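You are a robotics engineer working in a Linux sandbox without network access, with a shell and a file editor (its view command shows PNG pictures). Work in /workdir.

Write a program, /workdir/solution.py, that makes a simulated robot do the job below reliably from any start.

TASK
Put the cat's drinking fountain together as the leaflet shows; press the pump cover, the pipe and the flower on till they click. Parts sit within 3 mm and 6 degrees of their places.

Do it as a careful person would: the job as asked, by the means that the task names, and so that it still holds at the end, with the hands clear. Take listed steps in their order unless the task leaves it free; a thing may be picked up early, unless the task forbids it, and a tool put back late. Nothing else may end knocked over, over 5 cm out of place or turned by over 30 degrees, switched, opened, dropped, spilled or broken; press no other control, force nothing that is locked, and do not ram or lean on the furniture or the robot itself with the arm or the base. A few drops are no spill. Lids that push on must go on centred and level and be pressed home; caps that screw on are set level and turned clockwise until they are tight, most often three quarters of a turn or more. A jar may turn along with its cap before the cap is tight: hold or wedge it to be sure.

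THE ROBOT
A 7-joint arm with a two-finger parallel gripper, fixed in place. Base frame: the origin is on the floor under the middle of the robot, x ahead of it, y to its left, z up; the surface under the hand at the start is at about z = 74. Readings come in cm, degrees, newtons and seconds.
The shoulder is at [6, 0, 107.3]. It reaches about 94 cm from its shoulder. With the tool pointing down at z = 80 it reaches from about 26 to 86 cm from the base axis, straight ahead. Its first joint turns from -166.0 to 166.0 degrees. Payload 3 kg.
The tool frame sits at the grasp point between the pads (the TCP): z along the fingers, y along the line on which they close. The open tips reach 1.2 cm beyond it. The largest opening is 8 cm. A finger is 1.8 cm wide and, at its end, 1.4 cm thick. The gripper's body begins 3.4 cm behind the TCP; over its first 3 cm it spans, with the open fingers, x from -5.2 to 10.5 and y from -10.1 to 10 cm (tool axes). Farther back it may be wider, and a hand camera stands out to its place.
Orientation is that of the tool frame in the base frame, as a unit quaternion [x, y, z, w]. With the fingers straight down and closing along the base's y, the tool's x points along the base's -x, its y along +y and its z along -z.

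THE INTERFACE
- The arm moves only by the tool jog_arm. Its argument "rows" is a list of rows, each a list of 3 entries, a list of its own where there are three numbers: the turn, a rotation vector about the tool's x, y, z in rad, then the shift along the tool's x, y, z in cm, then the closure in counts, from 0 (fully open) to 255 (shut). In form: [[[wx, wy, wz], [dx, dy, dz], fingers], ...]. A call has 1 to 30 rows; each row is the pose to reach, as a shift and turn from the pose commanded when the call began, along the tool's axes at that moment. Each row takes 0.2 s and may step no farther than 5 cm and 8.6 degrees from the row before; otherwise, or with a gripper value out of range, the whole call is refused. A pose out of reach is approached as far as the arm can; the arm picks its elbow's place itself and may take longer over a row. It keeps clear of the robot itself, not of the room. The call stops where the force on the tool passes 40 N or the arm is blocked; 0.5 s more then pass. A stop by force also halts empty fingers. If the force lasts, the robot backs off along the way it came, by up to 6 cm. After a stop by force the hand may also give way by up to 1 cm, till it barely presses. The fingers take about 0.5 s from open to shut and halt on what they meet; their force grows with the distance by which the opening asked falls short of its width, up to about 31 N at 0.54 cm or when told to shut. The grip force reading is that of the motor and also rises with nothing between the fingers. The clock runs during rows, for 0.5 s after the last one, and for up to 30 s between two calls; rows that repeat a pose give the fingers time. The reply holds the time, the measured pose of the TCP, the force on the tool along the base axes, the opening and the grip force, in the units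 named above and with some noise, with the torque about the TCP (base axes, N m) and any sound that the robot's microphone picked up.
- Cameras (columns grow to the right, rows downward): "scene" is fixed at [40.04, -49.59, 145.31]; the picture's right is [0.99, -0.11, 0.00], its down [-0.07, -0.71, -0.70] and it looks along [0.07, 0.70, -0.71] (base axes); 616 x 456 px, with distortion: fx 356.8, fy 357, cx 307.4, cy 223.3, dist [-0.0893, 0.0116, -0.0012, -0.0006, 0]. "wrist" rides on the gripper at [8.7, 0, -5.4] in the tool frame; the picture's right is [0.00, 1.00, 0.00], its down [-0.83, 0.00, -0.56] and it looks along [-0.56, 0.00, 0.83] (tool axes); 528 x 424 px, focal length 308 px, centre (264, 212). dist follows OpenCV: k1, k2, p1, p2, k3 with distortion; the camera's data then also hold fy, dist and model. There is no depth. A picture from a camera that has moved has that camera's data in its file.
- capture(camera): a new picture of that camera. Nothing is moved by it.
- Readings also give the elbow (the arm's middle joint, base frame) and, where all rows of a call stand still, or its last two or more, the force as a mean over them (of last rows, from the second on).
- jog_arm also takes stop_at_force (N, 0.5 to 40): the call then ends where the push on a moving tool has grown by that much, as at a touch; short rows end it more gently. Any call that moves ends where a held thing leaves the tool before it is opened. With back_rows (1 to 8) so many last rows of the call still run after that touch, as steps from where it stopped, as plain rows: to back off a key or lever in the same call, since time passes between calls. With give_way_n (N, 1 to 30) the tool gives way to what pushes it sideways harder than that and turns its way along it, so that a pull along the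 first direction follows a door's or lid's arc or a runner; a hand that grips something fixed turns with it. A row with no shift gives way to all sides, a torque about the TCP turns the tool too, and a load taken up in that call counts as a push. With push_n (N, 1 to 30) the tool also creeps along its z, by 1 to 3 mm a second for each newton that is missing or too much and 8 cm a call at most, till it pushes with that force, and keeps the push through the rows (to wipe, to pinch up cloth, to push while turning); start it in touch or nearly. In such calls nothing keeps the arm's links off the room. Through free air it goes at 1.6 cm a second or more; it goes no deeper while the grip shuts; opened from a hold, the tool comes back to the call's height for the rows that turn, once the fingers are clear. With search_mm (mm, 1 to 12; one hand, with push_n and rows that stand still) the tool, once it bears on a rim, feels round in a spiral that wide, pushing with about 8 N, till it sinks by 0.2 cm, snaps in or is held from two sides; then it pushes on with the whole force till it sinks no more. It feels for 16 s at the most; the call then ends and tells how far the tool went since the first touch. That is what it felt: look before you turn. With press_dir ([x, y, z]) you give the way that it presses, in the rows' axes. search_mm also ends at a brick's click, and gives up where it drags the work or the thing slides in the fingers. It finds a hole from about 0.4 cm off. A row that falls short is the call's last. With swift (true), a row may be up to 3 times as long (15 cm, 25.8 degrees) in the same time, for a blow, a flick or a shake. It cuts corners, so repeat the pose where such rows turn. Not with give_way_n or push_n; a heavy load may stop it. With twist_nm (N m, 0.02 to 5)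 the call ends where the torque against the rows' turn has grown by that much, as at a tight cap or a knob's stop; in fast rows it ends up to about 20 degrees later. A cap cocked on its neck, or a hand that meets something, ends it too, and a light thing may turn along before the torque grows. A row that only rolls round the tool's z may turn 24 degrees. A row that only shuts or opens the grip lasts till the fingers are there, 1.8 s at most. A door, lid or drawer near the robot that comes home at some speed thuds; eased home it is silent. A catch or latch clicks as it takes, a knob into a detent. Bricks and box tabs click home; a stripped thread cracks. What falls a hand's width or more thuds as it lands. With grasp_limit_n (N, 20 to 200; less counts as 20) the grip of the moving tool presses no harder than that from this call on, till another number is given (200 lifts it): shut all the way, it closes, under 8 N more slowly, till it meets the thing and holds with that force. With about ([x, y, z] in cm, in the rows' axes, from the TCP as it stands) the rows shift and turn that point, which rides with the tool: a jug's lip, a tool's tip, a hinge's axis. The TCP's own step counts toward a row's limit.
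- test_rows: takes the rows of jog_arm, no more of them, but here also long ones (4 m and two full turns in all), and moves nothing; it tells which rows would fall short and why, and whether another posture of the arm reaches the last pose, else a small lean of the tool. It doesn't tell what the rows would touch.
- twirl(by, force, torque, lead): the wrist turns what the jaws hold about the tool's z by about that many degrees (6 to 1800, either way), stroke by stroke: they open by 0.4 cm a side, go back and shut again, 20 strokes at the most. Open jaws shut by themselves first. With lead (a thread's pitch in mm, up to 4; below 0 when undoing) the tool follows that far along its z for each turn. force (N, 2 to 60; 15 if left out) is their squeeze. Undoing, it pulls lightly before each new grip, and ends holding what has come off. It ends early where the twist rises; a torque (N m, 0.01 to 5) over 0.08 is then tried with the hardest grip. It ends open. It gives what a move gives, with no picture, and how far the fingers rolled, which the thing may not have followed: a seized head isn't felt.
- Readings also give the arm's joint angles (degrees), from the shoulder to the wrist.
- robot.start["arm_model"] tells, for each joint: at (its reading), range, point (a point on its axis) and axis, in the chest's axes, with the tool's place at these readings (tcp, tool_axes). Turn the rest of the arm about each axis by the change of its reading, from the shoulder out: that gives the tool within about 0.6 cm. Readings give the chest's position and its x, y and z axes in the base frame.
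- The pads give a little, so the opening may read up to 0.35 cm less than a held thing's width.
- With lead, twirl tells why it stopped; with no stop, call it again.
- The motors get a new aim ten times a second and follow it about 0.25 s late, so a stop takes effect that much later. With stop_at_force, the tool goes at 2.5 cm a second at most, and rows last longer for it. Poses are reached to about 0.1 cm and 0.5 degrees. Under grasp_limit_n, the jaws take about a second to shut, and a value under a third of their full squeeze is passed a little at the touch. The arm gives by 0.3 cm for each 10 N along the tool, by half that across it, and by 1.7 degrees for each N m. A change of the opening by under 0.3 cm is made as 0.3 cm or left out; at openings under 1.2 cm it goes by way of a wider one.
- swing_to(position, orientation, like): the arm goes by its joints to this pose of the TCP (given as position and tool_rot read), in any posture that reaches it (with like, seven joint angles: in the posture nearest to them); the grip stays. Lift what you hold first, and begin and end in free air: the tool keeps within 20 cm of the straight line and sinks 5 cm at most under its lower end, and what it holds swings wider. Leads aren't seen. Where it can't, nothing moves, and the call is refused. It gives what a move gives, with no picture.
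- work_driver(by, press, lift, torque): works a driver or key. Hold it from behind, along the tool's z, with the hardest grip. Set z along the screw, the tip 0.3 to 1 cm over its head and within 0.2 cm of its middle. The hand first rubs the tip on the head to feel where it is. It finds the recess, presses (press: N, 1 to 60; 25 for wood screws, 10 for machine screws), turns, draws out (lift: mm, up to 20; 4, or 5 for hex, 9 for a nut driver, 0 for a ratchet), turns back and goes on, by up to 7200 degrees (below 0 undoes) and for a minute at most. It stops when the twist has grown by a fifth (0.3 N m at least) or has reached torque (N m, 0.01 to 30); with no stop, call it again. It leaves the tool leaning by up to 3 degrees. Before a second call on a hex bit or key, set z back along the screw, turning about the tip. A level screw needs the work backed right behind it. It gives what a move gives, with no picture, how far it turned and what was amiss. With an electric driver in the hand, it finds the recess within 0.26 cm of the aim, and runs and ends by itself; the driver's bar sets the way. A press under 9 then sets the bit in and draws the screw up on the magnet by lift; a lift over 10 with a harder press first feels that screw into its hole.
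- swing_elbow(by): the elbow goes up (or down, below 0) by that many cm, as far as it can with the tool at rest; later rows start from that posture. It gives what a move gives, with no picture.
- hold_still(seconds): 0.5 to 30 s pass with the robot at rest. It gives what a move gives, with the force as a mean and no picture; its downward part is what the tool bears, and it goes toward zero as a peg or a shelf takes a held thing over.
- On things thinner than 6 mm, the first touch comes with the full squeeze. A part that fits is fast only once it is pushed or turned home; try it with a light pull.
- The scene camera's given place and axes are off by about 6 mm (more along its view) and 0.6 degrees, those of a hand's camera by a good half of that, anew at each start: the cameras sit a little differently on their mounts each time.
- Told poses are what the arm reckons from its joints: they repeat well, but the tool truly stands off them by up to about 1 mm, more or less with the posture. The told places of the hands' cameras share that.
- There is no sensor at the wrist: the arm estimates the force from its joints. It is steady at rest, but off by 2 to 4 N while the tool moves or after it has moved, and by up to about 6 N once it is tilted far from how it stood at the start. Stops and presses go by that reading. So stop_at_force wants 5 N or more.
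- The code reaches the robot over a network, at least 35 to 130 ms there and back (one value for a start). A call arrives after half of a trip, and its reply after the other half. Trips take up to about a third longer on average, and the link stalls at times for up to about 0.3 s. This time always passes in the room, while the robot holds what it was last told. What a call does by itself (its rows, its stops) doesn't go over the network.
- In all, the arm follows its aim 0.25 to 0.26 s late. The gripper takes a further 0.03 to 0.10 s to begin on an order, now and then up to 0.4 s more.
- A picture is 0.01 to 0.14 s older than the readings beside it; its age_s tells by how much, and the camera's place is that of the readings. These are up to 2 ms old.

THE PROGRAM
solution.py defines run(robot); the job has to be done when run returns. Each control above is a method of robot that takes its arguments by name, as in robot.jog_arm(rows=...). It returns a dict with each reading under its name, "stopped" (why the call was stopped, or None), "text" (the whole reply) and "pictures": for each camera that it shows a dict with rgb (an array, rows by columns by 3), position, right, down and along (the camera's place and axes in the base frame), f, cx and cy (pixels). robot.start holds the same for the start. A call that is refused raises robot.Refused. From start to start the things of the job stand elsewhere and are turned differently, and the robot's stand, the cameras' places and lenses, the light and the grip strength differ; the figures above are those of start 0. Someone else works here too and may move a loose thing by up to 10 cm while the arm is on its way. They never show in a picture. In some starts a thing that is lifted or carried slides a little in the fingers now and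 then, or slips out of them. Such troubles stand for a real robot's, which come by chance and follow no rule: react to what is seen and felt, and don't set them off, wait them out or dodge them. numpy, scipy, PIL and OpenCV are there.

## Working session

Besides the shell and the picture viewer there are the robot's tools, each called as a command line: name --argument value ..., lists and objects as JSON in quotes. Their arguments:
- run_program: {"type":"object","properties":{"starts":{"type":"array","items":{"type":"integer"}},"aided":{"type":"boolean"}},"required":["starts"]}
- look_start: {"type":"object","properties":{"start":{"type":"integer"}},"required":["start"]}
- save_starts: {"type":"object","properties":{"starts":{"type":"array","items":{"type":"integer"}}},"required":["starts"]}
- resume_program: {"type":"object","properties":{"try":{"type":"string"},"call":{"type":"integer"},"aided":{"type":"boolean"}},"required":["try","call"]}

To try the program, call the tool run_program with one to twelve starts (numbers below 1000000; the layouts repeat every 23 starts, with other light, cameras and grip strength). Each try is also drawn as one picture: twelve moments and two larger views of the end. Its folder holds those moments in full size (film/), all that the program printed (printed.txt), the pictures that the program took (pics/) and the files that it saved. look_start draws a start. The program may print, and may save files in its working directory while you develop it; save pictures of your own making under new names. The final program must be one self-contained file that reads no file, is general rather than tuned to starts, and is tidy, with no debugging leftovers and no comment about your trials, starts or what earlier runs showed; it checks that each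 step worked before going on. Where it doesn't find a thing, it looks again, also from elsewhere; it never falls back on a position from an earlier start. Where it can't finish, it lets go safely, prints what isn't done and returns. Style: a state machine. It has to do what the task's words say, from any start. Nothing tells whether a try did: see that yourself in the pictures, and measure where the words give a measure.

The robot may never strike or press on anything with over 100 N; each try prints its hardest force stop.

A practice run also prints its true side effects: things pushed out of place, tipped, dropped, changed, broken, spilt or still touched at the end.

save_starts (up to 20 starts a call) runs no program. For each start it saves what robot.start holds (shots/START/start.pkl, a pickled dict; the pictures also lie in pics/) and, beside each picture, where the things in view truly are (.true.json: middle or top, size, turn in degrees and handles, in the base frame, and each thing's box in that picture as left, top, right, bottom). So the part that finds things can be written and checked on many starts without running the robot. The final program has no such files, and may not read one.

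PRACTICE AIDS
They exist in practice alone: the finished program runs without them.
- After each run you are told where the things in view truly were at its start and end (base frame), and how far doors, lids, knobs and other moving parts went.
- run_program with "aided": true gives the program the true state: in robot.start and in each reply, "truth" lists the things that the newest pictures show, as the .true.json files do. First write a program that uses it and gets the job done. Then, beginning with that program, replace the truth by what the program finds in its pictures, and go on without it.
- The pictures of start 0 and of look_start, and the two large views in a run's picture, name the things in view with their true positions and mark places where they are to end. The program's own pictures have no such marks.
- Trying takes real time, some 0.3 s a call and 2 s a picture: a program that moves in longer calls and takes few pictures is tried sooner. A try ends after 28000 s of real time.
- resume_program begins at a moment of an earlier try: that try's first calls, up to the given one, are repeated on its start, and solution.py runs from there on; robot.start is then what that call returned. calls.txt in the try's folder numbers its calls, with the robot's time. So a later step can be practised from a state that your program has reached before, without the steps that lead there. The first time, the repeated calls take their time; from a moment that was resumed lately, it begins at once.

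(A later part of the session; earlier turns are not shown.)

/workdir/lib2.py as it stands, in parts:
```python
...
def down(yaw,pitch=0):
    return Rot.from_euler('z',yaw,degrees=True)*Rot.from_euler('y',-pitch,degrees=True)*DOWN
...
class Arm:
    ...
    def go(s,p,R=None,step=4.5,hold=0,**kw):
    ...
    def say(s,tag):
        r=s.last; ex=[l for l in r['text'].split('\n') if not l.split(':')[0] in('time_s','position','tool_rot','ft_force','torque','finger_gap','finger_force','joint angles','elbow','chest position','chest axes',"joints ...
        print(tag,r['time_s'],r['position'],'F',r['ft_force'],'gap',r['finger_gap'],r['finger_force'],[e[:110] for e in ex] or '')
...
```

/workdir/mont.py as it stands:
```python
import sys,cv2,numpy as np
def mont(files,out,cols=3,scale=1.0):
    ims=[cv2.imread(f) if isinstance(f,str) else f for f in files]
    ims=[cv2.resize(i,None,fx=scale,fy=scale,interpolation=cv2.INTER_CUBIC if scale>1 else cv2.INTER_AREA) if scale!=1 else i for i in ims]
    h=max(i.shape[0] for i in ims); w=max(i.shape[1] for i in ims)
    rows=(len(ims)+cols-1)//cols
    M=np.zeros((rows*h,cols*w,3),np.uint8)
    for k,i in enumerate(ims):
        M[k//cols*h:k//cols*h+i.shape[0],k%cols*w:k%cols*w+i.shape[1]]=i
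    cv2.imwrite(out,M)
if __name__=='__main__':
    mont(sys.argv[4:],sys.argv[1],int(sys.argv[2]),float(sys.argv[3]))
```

View /workdir/pics/ov.png

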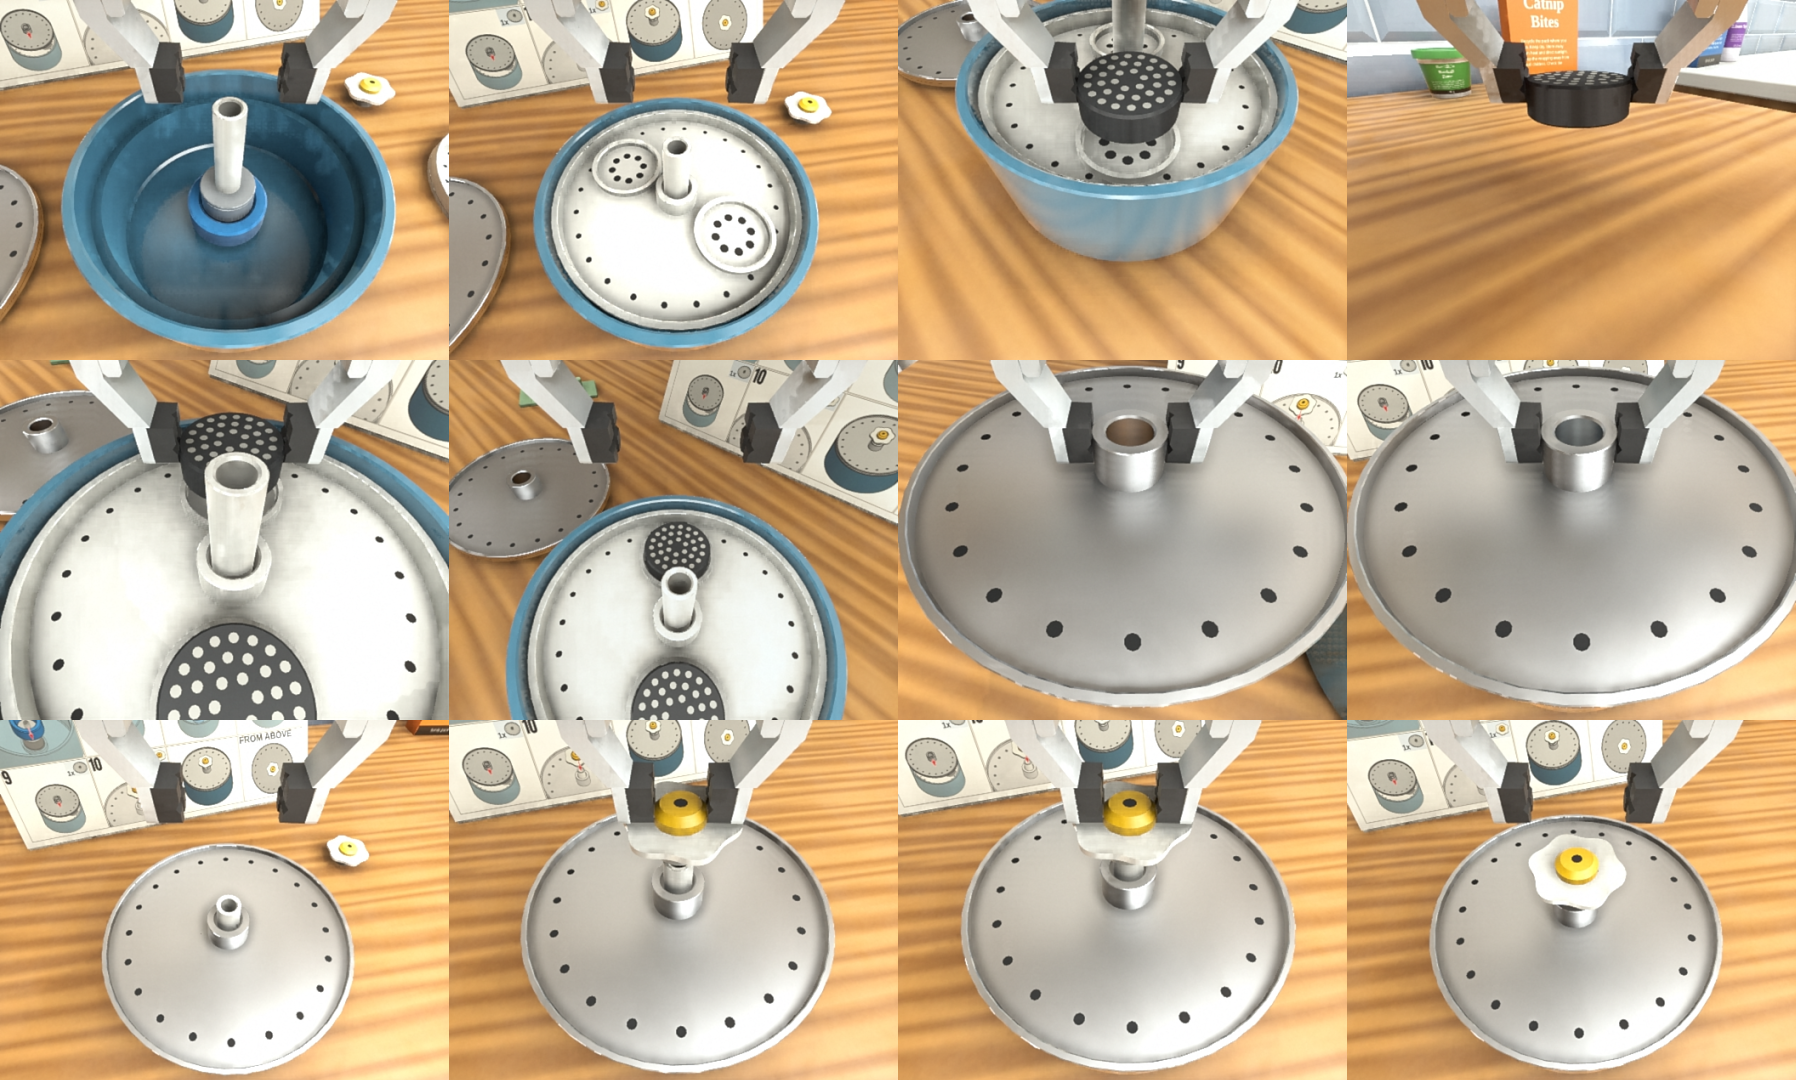

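```bash
cd /workdir; python3 - <<'E'
import cv2,pickle
from mont import mont
ims=[]
for s,k in [(0,1),(1,1),(2,2),(3,2),(4,3),(5,1),(6,1),(7,3),(8,1),(9,3),(10,1),(11,1)]:
    D=pickle.load(open(f'runs/007_start{s}/survey.pkl','rb'))
    ims.append(D[k][1]['rgb'][::-1,::-1,::-1])
mont(ims,'pics/ov.png',4,0.85)
E
cat > explore6.py <<'E'
def run(robot):
    a=Arm(robot); c=robot.start['pictures']['scene']
    z=np.array(c['down']); al=np.array(c['along']); r=np.array(c['right'])
    P=np.array(c['position'])+al*36+z*9
    a.go([P[0],P[1],105],down(0))
    for x in (-r,-al):
        R=Rot.from_matrix(np.array([x,np.cross(z,x),z]).T)
        a.go(P,R,hold=2); a.say('at'); print(a.last['tool_rot']); robot.capture(camera='scene')
E
cat lib2.py explore6.py > solution.py
```

```text
(no output)
```

run_program --starts '[0]' --aided true

```text
start 0: the program ran to its end; ended at 10 s after 5 calls; force stops 0; side effects: none; picture: runs/016_start0/film.png
truly, at the start (base frame, cm): fountain basin middle [54.6, 9.2, 77.9], turned -100.0 degrees; fountain pump middle [61.3, 59.9, 75.6], turned -137.0 degrees; pump impeller middle [72.3, 34.4, 75.6], turned 36.0 degrees; foam ring middle [37.7, 50.3, 75.1], turned -175.0 degrees; filter tray middle [58.4, -12.9, 75.0], turned 91.0 degrees; carbon filter middle [66.4, -28.5, 74.7], turned 6.0 degrees; carbon filter middle [79.3, -9.3, 74.7], turned 95.0 degrees; drinking dish middle [54.5, 30.5, 75.4], turned 84.0 degrees; pump cover middle [71.6, 8.1, 75.5], turned 102.0 degrees; riser pipe middle [71.0, 44.4, 77.7], turned -87.0 degrees; flower spout middle [45.6, -25.8, 75.2], turned 103.0 degrees
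truly, at the end (base frame, cm): foam ring middle [37.7, 50.3, 75.1], turned -175.0 degrees; filter tray middle [58.4, -12.9, 75.0], turned 91.0 degrees; carbon filter middle [66.4, -28.5, 74.7], turned 6.0 degrees; carbon filter middle [79.3, -9.3, 74.7], turned 95.0 degrees; riser pipe middle [71.0, 44.4, 77.7], turned -87.0 degrees; flower spout middle [45.6, -25.8, 75.2], turned 103.0 degrees
at 6.0 [42.11, -30.76, 113.45] F [2.4, 1.1, -0.9] gap 7.99 0.1 
[0.047, 0.921, -0.386, -0.019]
at 9.5 [42.0, -30.83, 113.33] F [0.3, 2.5, -1.3] gap 7.99 0.0 
[-0.615, 0.687, -0.258, -0.288]
```

View /workdir/pics/ov.png

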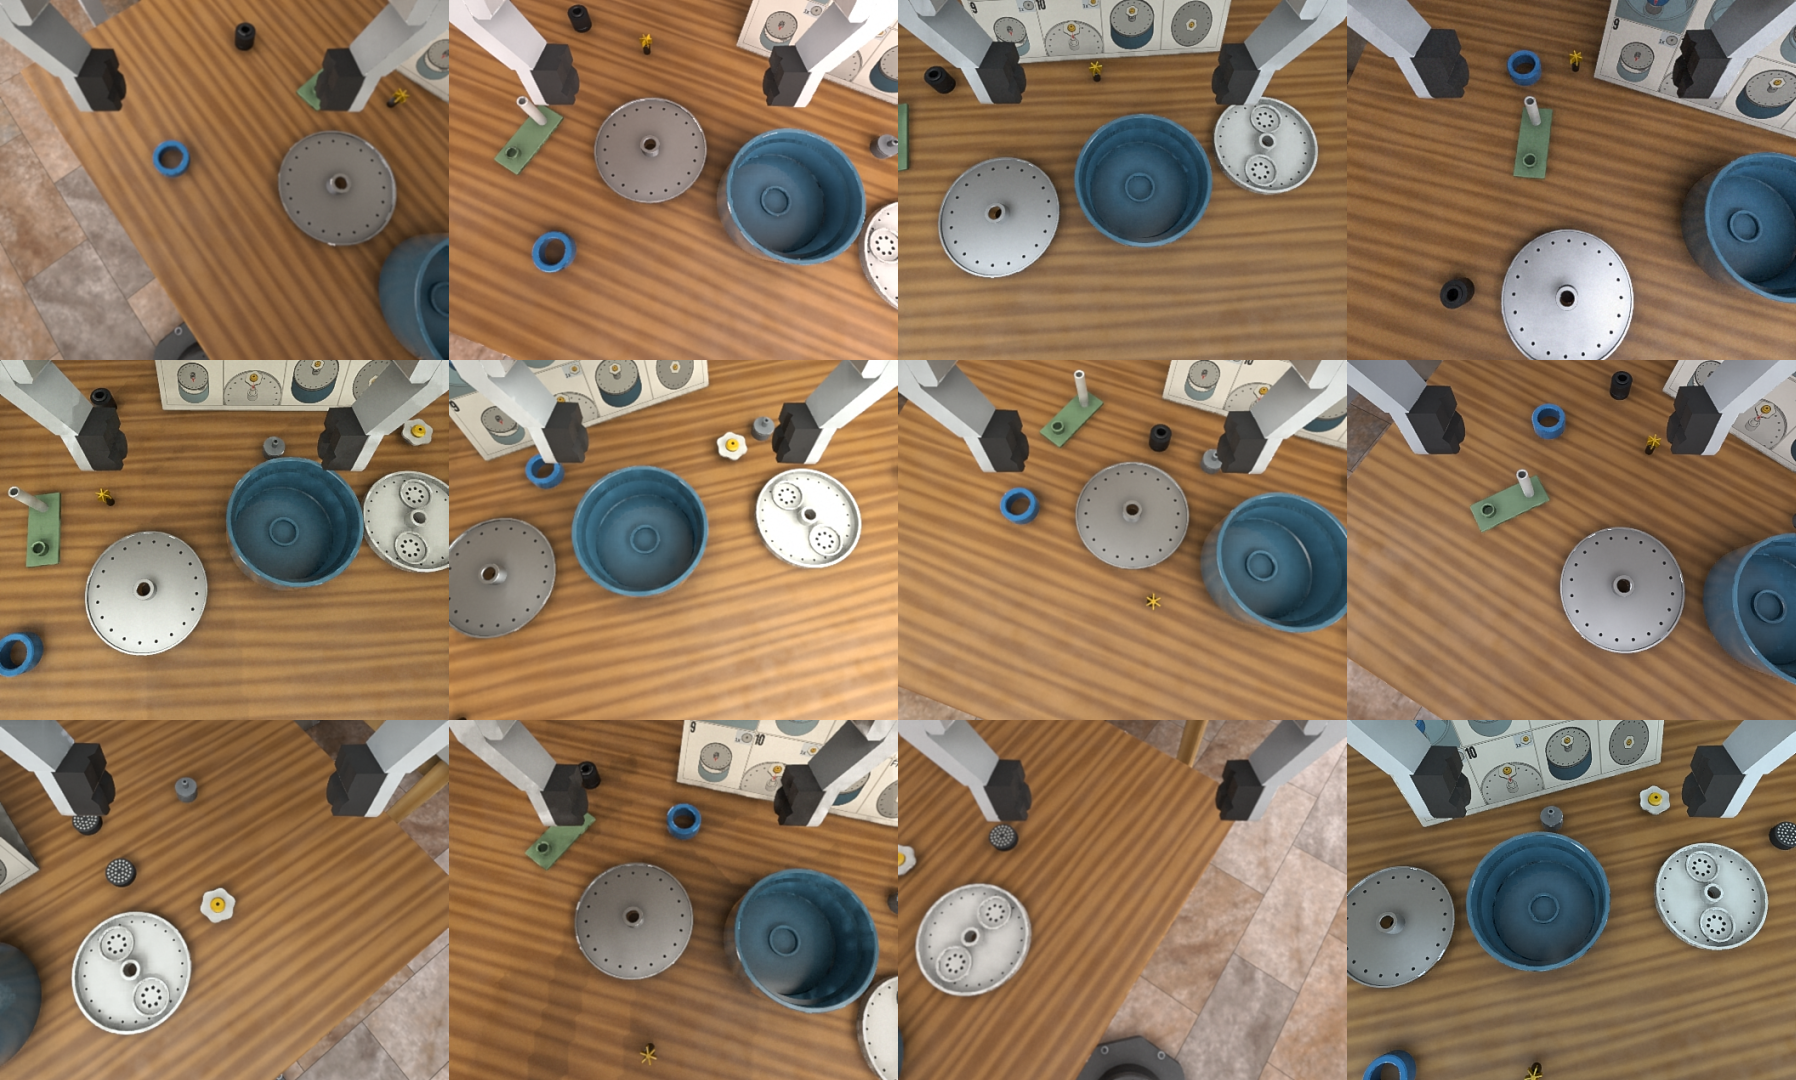

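```bash
cd /workdir; ls; ls runs; cat lib2.py; cat geo.py; cat mont.py
```

```text
allparts.pkl
cal0.npy
calib0.py
calib1.py
calib2.py
explore1.py
explore2.py
explore3.py
explore4.py
explore5.py
explore6.py
geo.py
layouts.py
lib.py
lib2.py
mech1.py
mech2.py
mech3.py
mech4.py
mont.py
ov.py
pics
runs
rz.py
shots
solution.py
start0
002_start1
003_start0
004_start0
005_start0
006_start0
006_start3
006_start4
006_start7
007_start0
007_start1
007_start10
007_start11
007_start2
007_start3
007_start4
007_start5
007_start6
007_start7
007_start8
007_start9
008_start5
009_start5
010_start5
011_start5
012_start5
013_start5
014_start5
015_start5
016_start0
import numpy as np, cv2, pickle
from scipy.spatial.transform import Rotation as Rot
DOWN=Rot.from_quat([0,1,0,0])
def down(yaw,pitch=0):
    return Rot.from_euler('z',yaw,degrees=True)*Rot.from_euler('y',-pitch,degrees=True)*DOWN
def azim(c): return np.degrees(np.arctan2(c[1],c[0]-6))
class Arm:
    def __init__(s,robot):
        s.r=robot; s.take(robot.start); s.g=0 if robot.start['finger_gap']>7.8 else None; s.T={}
        if s.g is None: s.g=255 if robot.start['finger_force']>10 else s.cnt(robot.start['finger_gap'])
    def cnt(s,gap): return int(np.clip(round(255*(1-gap/8)),0,255))
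    def take(s,r):
        s.last=r; s.p=np.array(r['position'],float); s.R=Rot.from_quat(r['tool_rot'])
        return r
    def go(s,p,R=None,step=4.5,hold=0,**kw):
        R=s.R if R is None else R
        p=np.array(p,float); rv=(s.R.inv()*R).as_rotvec(); d=s.R.inv().apply(p-s.p)
        n=max(1,int(np.ceil(max(np.linalg.norm(d)/step,np.degrees(np.linalg.norm(rv))/8))))
        m=min(n,30-hold)
        rows=[[(rv*k/n).tolist(),(d*k/n).tolist(),s.g] for k in list(range(1,m+1))+[m]*hold]
        r=s.take(s.r.jog_arm(rows=rows,**kw))
        if m<n and not r['stopped']: return s.go(p,R,step,hold,**kw)
        return r
    def fine(s,p,R):
        s.go(p,R,hold=2); 
        for i in range(2):
            if np.linalg.norm(s.p-p)>0.03: s.go(p,R,hold=2)
    def dz(s,dz,step=4.5,hold=0,**kw): return s.go(s.p+[0,0,dz],None,step,hold,**kw)
    def grip(s,gap,**kw):
        s.g=s.cnt(gap); return s.take(s.r.jog_arm(rows=[[[0,0,0],[0,0,0],s.g]]*3,**kw))
    def say(s,tag):
        r=s.last; ex=[l for l in r['text'].split('\n') if not l.split(':')[0] in('time_s','position','tool_rot','ft_force','torque','finger_gap','finger_force','joint angles','elbow','chest position','chest axes',"joints allow a turn about the tool's z of",'mean force')]
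        print(tag,r['time_s'],r['position'],'F',r['ft_force'],'gap',r['finger_gap'],r['finger_force'],[e[:110] for e in ex] or '')
    def see(s,*names,cam='wrist'):
        r=s.r.capture(camera=cam)
        for t in r['truth']:
            if any(n in t['name'] for n in names): print('   ',t['name'],t['centre'],'tilt',t['tilt'],t['foot_top_z'])
        return r['truth']
def where(T,n): return [np.array(t['centre']) for t in T if n in t['name']]
def pick(a,c,tipz,gap,yaw=0,squeeze=0,pitch=0):
    R=down(azim(c)+yaw,pitch)
    a.go([a.p[0],a.p[1],max(a.p[2],90)]); a.g=a.cnt(gap); a.go([c[0],c[1],90 if np.hypot(c[0]-6,c[1])<76 else 88],R)
    a.fine([c[0],c[1],tipz+1.2+3.5],R); a.fine([c[0],c[1],tipz+1.2],R); a.grip(squeeze); a.say('gripped')
    a.dz(3,1); a.go([a.p[0],a.p[1],89]); a.say('lifted')
import numpy as np, cv2, json
def cam(f):
    c=json.load(open(f)); return c
def ray(c,uv):
    uv=np.atleast_2d(np.array(uv,float))
    K=np.array([[c['f'],0,c['cx']],[0,c.get('fy',c['f']),c['cy']],[0,0,1]])
    d=np.array(c.get('dist',[0,0,0,0,0]),float)
    n=cv2.undistortPoints(uv.reshape(-1,1,2),K,d).reshape(-1,2)
    R=np.array([c['right'],c['down'],c['along']])
    return np.c_[n,np.ones(len(n))]@R
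def onz(c,uv,z):
    r=ray(c,uv); p=np.array(c['position'])
    return p+r*((z-p[2])/r[:,2])[:,None]
def proj(c,P):
    P=np.atleast_2d(np.array(P,float))
    R=np.array([c['right'],c['down'],c['along']])
    q=(P-np.array(c['position']))@R.T
    x=q[:,0]/q[:,2]; y=q[:,1]/q[:,2]
    k1,k2,p1,p2,k3=c.get('dist',[0,0,0,0,0])
    r2=x*x+y*y; s=1+k1*r2+k2*r2*r2+k3*r2**3
    xd=x*s+2*p1*x*y+p2*(r2+2*x*x); yd=y*s+p1*(r2+2*y*y)+2*p2*x*y
    return np.c_[xd*c['f']+c['cx'],yd*c.get('fy',c['f'])+c['cy']]
import sys,cv2,numpy as np
def mont(files,out,cols=3,scale=1.0):
    ims=[cv2.imread(f) if isinstance(f,str) else f for f in files]
    ims=[cv2.resize(i,None,fx=scale,fy=scale,interpolation=cv2.INTER_CUBIC if scale>1 else cv2.INTER_AREA) if scale!=1 else i for i in ims]
    h=max(i.shape[0] for i in ims); w=max(i.shape[1] for i in ims)
    rows=(len(ims)+cols-1)//cols
    M=np.zeros((rows*h,cols*w,3),np.uint8)
    for k,i in enumerate(ims):
        M[k//cols*h:k//cols*h+i.shape[0],k%cols*w:k%cols*w+i.shape[1]]=i
    cv2.imwrite(out,M)
if __name__=='__main__':
    mont(sys.argv[4:],sys.argv[1],int(sys.argv[2]),float(sys.argv[3]))
```

```bash
cd /workdir; cat calib0.py calib1.py calib2.py; cat layouts.py; cat mech4.py
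```

```text
import cv2,pickle,numpy as np
from geo import *
from scipy.optimize import least_squares
from scipy.spatial.transform import Rotation as Rot
D=pickle.load(open('runs/004_start0/parts.pkl','rb'))
def dots(rgb):
    g=cv2.cvtColor(rgb,cv2.COLOR_RGB2GRAY).astype(np.float32)
    bg=cv2.morphologyEx(g,cv2.MORPH_CLOSE,cv2.getStructuringElement(cv2.MORPH_ELLIPSE,(19,19)))
    d=(bg-g)/(bg+1)
    n,lab,st,ce=cv2.connectedComponentsWithStats((d>0.4).astype(np.uint8))
    out=[]
    for i in range(1,n):
        if 6<st[i,4]<200 and st[i,4]>0.55*st[i,2]*st[i,3] and max(st[i,2:4])<2.2*min(st[i,2:4]):
            m=cv2.dilate((lab==i).astype(np.uint8),np.ones((3,3)))>0
            w=np.maximum(d[m]-0.15,0); y,x=np.nonzero(m); out.append([(x*w).sum()/w.sum(),(y*w).sum()/w.sum()])
    return np.array(out)
for t,k,p,pos,q in D:
    if t['name'] in('drinking dish','filter tray'):
        uv=dots(p['rgb'])
        for z in (74.3,74.8):
            P=onz(p,uv,z)[:,:2]-t['centre'][:2]
            r=np.hypot(*P.T); s=(r>6.5)&(r<8)
            A=np.c_[2*P[s],np.ones(s.sum())]; sol=np.linalg.lstsq(A,(P[s]**2).sum(1),rcond=None)[0]
            R=np.sqrt(sol[2]+sol[0]**2+sol[1]**2)
            print(t['name'],k,z,s.sum(),sol[:2].round(2),R.round(3),np.std(np.hypot(*(P[s]-sol[:2]).T)).round(3))
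        print(np.sort(np.degrees(np.arctan2(*(P[s]-sol[:2]).T[::-1]))).round(1))
        R=Rot.from_quat(q); print(R.inv().apply(p['position']-np.array(pos)), R.inv().apply(p['along']))
import cv2,pickle,numpy as np
from geo import *
from scipy.optimize import least_squares
from scipy.spatial.transform import Rotation as Rot
import sys
D=pickle.load(open('runs/005_start0/parts.pkl','rb'))
exec(open('calib0.py').read().split("def dots")[1].split("for t,k")[0].join(["def dots",""]))
def corr(p,x):
    R=np.array([p['right'],p['down'],p['along']]).T
    U,_,V=np.linalg.svd(R);R=U@V
    R2=R@Rot.from_rotvec(x[3:6]).as_matrix()
    q=dict(p); q['position']=p['position']+R@x[:3]; q['right'],q['down'],q['along']=R2.T
    return q
obs=[]
for t,k,p,pos,q in D:
    if t['name']=='drinking dish':
        uv=dots(p['rgb']); P=onz(p,uv,74.4)[:,:2]-t['centre'][:2]
        r=np.hypot(*P.T); s=(r>6.8)&(r<7.9)
        ang=np.degrees(np.arctan2(P[s,1],P[s,0])); idx=np.round((ang-84)/18)
        obs.append((p,uv[s],idx,k)); c=t['centre']
def res(x,use):
    out=[]
    for p,uv,idx,k in obs:
        if k not in use: continue
        a=np.radians(idx*18+x[9]); P=np.c_[x[6]+x[10]*np.cos(a),x[7]+x[10]*np.sin(a),np.full(len(a),x[8])]
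        q=corr(p,x); q['cx']+=x[11]; q['cy']+=x[12]
        out.append((proj(q,P)-uv).ravel())
    return np.r_[np.concatenate(out),x[:3]/3,x[3:6]/0.05,x[11:13]*10]
for use in (['yaw'],['yaw','near'],['yaw','near','top','side']):
    s=least_squares(res,[0,0,0,0,0,0,c[0],c[1],74.4,84,7.3,0,0],args=(use,),loss='soft_l1',f_scale=0.3)
    X=s.x; print(X.round(3),np.degrees(X[3:6]).round(2),np.sqrt(np.mean(s.fun**2)))
for p,uv,idx,k in obs:
    print(k,len(uv))
np.save('cal0.npy',X)
print('fixed z')
for z0 in (74.2,74.3,74.4,74.5):
    s=least_squares(lambda x:np.r_[res(x,['yaw','near','top','side']),(x[8]-z0)*1000],[0,0,0,0,0,0,c[0],c[1],74.4,84,7.3,0,0],loss='soft_l1',f_scale=0.3)
    X=s.x; print(np.array2string(X,precision=3,suppress_small=True,max_line_width=200),np.degrees(X[3:6]).round(2),np.sqrt(np.mean(s.fun**2)))
    if z0==74.3: np.save('cal0.npy',X)
# per-view PnP with r=1
for p,uv,idx,k in obs:
    a=np.radians(idx*18+84); P=np.c_[np.cos(a),np.sin(a),0*a]*7.4
    def f(x,full):
        q=Rot.from_rotvec(x[3:6]).apply(P)+x[:3]; n=q[:,:2]/q[:,2:]
        n=n*(1+x[7]*(n**2).sum(1))[:,None]
        return np.r_[(n*x[6]+[264,212]-uv).ravel(),(x[6]-307.8)*(0 if full else 100),x[7]*(0 if full else 1e4)]
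    R=np.array([p['right'],p['down'],p['along']])
    x0=np.r_[R@(np.array([c[0],c[1],74.3])-p['position']),Rot.from_matrix(R).as_rotvec(),307.8,0]
    for full in (0,1):
        s=least_squares(f,x0,args=(full,)); print(k,full,(s.x-x0)[:3].round(3),np.degrees((Rot.from_rotvec(s.x[3:6])*Rot.from_matrix(R).inv()).as_rotvec()).round(2),s.x[6:].round(3),np.sqrt(np.mean(s.fun**2)).round(3))
import cv2,pickle,numpy as np
from geo import *
from scipy.optimize import least_squares
from scipy.spatial.transform import Rotation as Rot
np.set_printoptions(precision=3,suppress=True,linewidth=200)
exec(open('calib0.py').read().split("def dots")[1].split("for t,k")[0].join(["def dots",""]))
exec(open('calib1.py').read().split("def corr")[1].split("obs=")[0].join(["def corr",""]))
for st in (0,3,4,7):
    D=pickle.load(open(f'runs/006_start{st}/parts.pkl','rb'))
    obs=[];M=[]
    for t,k,p,pos,q,cp,cq in D:
        uv=dots(p['rgb']); P=onz(p,uv,74.9)[:,:2]-t['centre'][:2]
        r=np.hypot(*P.T); s=(r>6.5)&(r<8.1)
        ang=np.degrees(np.arctan2(P[s,1],P[s,0])); idx=np.round((ang-t['yaw'])/18)
        obs.append((p,uv[s],idx,k)); c=t['centre']
        R=Rot.from_quat(q); Rc=Rot.from_matrix(np.array([p['right'],p['down'],p['along']]).T)
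        M.append(np.r_[R.inv().apply(p['position']-np.array(pos)),(R.inv()*Rc).as_rotvec(),np.array(pos)-cp,np.degrees((Rot.from_quat(cq).inv()*R).as_rotvec())])
    M=np.array(M); print('start',st,'mount',M[:,:6].mean(0),M[:,:6].std(0)); 
    if st==0: print(M[:,6:])
    def res(x,use):
        out=[]
        for p,uv,idx,k in obs:
            if k not in use: continue
            a=np.radians(idx*18+x[9]); P=np.c_[x[6]+x[10]*np.cos(a),x[7]+x[10]*np.sin(a),np.full(len(a),x[8])]
            q=corr(p,x); q['cx']+=x[11]; q['cy']+=x[12]; q['f']+=x[13]
            out.append((proj(q,P)-uv).ravel())
        return np.r_[np.concatenate(out),x[:3]/30,x[3:6]/0.5,x[11:14]*PR]
    for use,PR in ((['yaw','high','shift','tilt'],100),(['yaw','high','shift','tilt'],0.01)):
        s=least_squares(res,[0,0,0,0,0,0,c[0],c[1],74.9,t['yaw'],7.4,0,0,0],args=(use,),loss='soft_l1',f_scale=0.3,x_scale='jac')
        X=s.x; print(X[:3],np.degrees(X[3:6]).round(2),X[6:8]-c[:2],X[8:],np.sqrt(np.mean(s.fun**2)).round(3))
        if PR==100: X0=X
    for p,uv,idx,k in obs:
        q=corr(p,X0); 
        def f(x):
            a=np.radians(idx*18+X0[9]); P=Rot.from_rotvec(x[3:]).apply(np.c_[np.cos(a),np.sin(a),0*a]*X0[10])+X0[6:9]+x[:3]
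            return (proj(q,P)-uv).ravel()
        s=least_squares(f,np.zeros(6),loss='soft_l1',f_scale=0.2); print('   ',k,len(uv),s.x[:3],np.degrees(s.x[3:]),np.median(abs(s.fun)).round(3))
import pickle,json,numpy as np
def layout(s):
    T={}
    L=[json.load(open(f'shots/{s}/pics/000_scene.true.json'))['things']]+[o[2] for o in pickle.load(open(f'runs/007_start{s}/survey.pkl','rb'))]
    for l in L:
        for t in l: T[(t['name'],tuple(t['centre'][:2]))]=t
    return list(T.values())
if __name__=='__main__':
    import cv2
    from mont import mont
    ims=[]
    for s in range(12):
        im=np.full((400,600,3),255,np.uint8); f=lambda p:(int(300-p[1]*3.6),int(400-p[0]*3.6))
        for r in (79.5,86): cv2.circle(im,f((6,0)),int(r*3.6),(200,200,200),1)
        far=[]
        for t in layout(s):
            c=np.array(t['centre'][:2]); 
            if t['name'] in('leaflet','drying stand') or t['size'][0]!=t['size'][1]:
                a=np.radians(t['yaw']); u=np.array([np.cos(a),np.sin(a)])*t['size'][0]/2; v=np.array([-np.sin(a),np.cos(a)])*t['size'][1]/2
                cv2.polylines(im,[np.array([f(c+u+v),f(c+u-v),f(c-u-v),f(c-u+v)])],True,(0,128,0))
                if t['name']=='leaflet' and s==0: print(t)
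            else:
                cv2.circle(im,f(c),int(t['size'][0]*1.8),(0,0,200),1); cv2.putText(im,t['name'].split()[1][:4],f(c+[0,-2]),0,0.4,(0,0,0))
                d=np.hypot(c[0]-6,c[1])
                if d>77: far.append((t['name'].split()[1],round(d,1)))
        print(s,far); cv2.putText(im,str(s),(10,30),0,1,(0,0,0)); ims.append(im)
    mont(ims,'pics/ov.png',3)
def press(a,n=6,zmin=78.5):
    for i in range(n):
        a.dz(-0.3,0.1,hold=2,stop_at_force=25); a.say('press')
        if 'heard' in a.last['text'] or a.p[2]<zmin or a.last['ft_force'][2]>30: break
def run(robot):
    a=Arm(robot)
    B=np.array([58.3,-19.23]); RB=down(azim(B))
    pick(a,np.array([82.5,15.7]),78.8,4)
    a.go([B[0],B[1],89],RB); a.fine([B[0],B[1],87],RB)
    a.go([B[0],B[1],84],RB,step=0.2,hold=2,stop_at_force=6)
    a.take(robot.jog_arm(rows=[[[0,0,0],[0,0,0],255]]*10,push_n=26)); a.say('push')
    a.grip(4); a.dz(4); a.see('pipe','cover')
    pick(a,np.array([50.9,-44.4]),75.4,4.2)
    B=np.array([58.25,-19.2])
    a.go([B[0],B[1],90],RB); a.fine([B[0],B[1],88.5],RB)
    a.go([B[0],B[1],81],RB,step=0.2,hold=2,stop_at_force=6); a.say('down')
    a.grip(4); a.dz(8); T=a.see('tray')
    t=[t for t in T if 'tray' in t['name']][0]
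    for k,c in enumerate(([49.6,-65.0],[67.2,-60.9])):
        w=t['yaw']+180*k; W=np.array(t['centre'][:2])+4.4*np.array([np.cos(np.radians(w)),np.sin(np.radians(w))])
        c=np.array(c)
        if k==1:
            R=down(azim(c),26); a.go([a.p[0],a.p[1],92]); a.g=a.cnt(6); u=np.array([np.cos(np.radians(azim(c))),np.sin(np.radians(azim(c))),0])
            P=np.r_[c,75.9]-u*0.5
            a.go(P+[0,0,14],R); a.say('above'); print(a.last['joint angles']); a.fine(P+[0,0,3],R); a.say('near'); print(P,a.last['joint angles']); a.go(P,R,step=0.3,hold=2,stop_at_force=8); a.say('at'); print(a.last['joint angles'],a.last['elbow']);  a.grip(0); a.say('grip'); a.dz(4,1); a.see('carbon')
            c=np.array([50.9,-44.4]); R=down(azim(c),26); a.go(np.r_[c,80],R); a.go(np.r_[c,75.5],R,step=0.2,stop_at_force=6); a.say('set'); a.grip(6); a.dz(4); T=a.see('carbon'); c=min(where(T,'carbon'),key=lambda q:np.linalg.norm(q[:2]-c))
        pick(a,c,74.85,6)
        yw=(w-azim(B)+90)%180-90; R=down(azim(B)+yw)
        a.go([W[0],W[1],90],R); a.fine([W[0],W[1],84],R); a.see('carbon')
        a.go([W[0],W[1],81],R,step=0.2,hold=2,stop_at_force=6); a.say('down'); a.grip(5.2); a.dz(8); a.see('carbon','tray')
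    pick(a,np.array([62.6,3.4]),75.6,4.2); a.see('dish')
    a.go([B[0],B[1],91],RB); a.fine([B[0],B[1],89],RB); a.see('dish')
    a.go([B[0],B[1],82],RB,step=0.2,hold=2,stop_at_force=6); a.say('down')
    a.grip(4); a.dz(6); a.see('dish','pipe')
    pick(a,np.array([67.1,-39.1]),75.75,4); a.see('flower')
    B=np.array([58.3,-19.23])
    a.go([B[0],B[1],91],RB); a.fine([B[0],B[1],89.5],RB); a.see('flower')
    a.go([B[0],B[1],85],RB,step=0.2,hold=2,stop_at_force=6); a.say('down'); a.see('flower')
    press(a); a.grip(4); a.dz(4); a.see('flower','dish','pipe')
```

```bash
cd /workdir; ls runs/016_start0/pics; python mont.py pics/hand.png 2 1.5 $(ls runs/016_start0/pics/*scene.png | tail -2); python layouts.py; cat explore6.py
```

```text
000_scene.json
000_scene.png
000_wrist.json
000_wrist.png
004_scene.json
004_scene.png
006_scene.json
006_scene.png
{'name': 'leaflet', 'centre': [91.0, 21.1, 87.3], 'size': [42.0, 19.3, 26.5], 'yaw': -79.0, 'tilt': 0, 'foot_top_z': [74.0, 100.5]}
0 [('pump', np.float64(81.5)), ('pipe', np.float64(78.7))]
1 [('pump', np.float64(87.6)), ('impeller', np.float64(80.2))]
2 [('pump', np.float64(79.2)), ('cover', np.float64(83.4)), ('spout', np.float64(77.1))]
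3 [('filter', np.float64(85.7)), ('spout', np.float64(78.5))]
4 [('pump', np.float64(83.7)), ('spout', np.float64(81.3))]
5 [('filter', np.float64(86.3)), ('filter', np.float64(78.3)), ('cover', np.float64(77.4)), ('pipe', np.float64(78.1))]
6 [('pipe', np.float64(81.9))]
7 [('pump', np.float64(83.9)), ('filter', np.float64(77.4))]
8 [('pump', np.float64(86.6)), ('impeller', np.float64(77.6))]
9 [('pump', np.float64(79.2)), ('filter', np.float64(79.6))]
10 [('impeller', np.float64(85.7)), ('filter', np.float64(86.8)), ('pipe', np.float64(80.6))]
11 [('filter', np.float64(81.4))]
def run(robot):
    a=Arm(robot); c=robot.start['pictures']['scene']
    z=np.array(c['down']); al=np.array(c['along']); r=np.array(c['right'])
    P=np.array(c['position'])+al*36+z*9
    a.go([P[0],P[1],105],down(0))
    for x in (-r,-al):
        R=Rot.from_matrix(np.array([x,np.cross(z,x),z]).T)
        a.go(P,R,hold=2); a.say('at'); print(a.last['tool_rot']); robot.capture(camera='scene')
```

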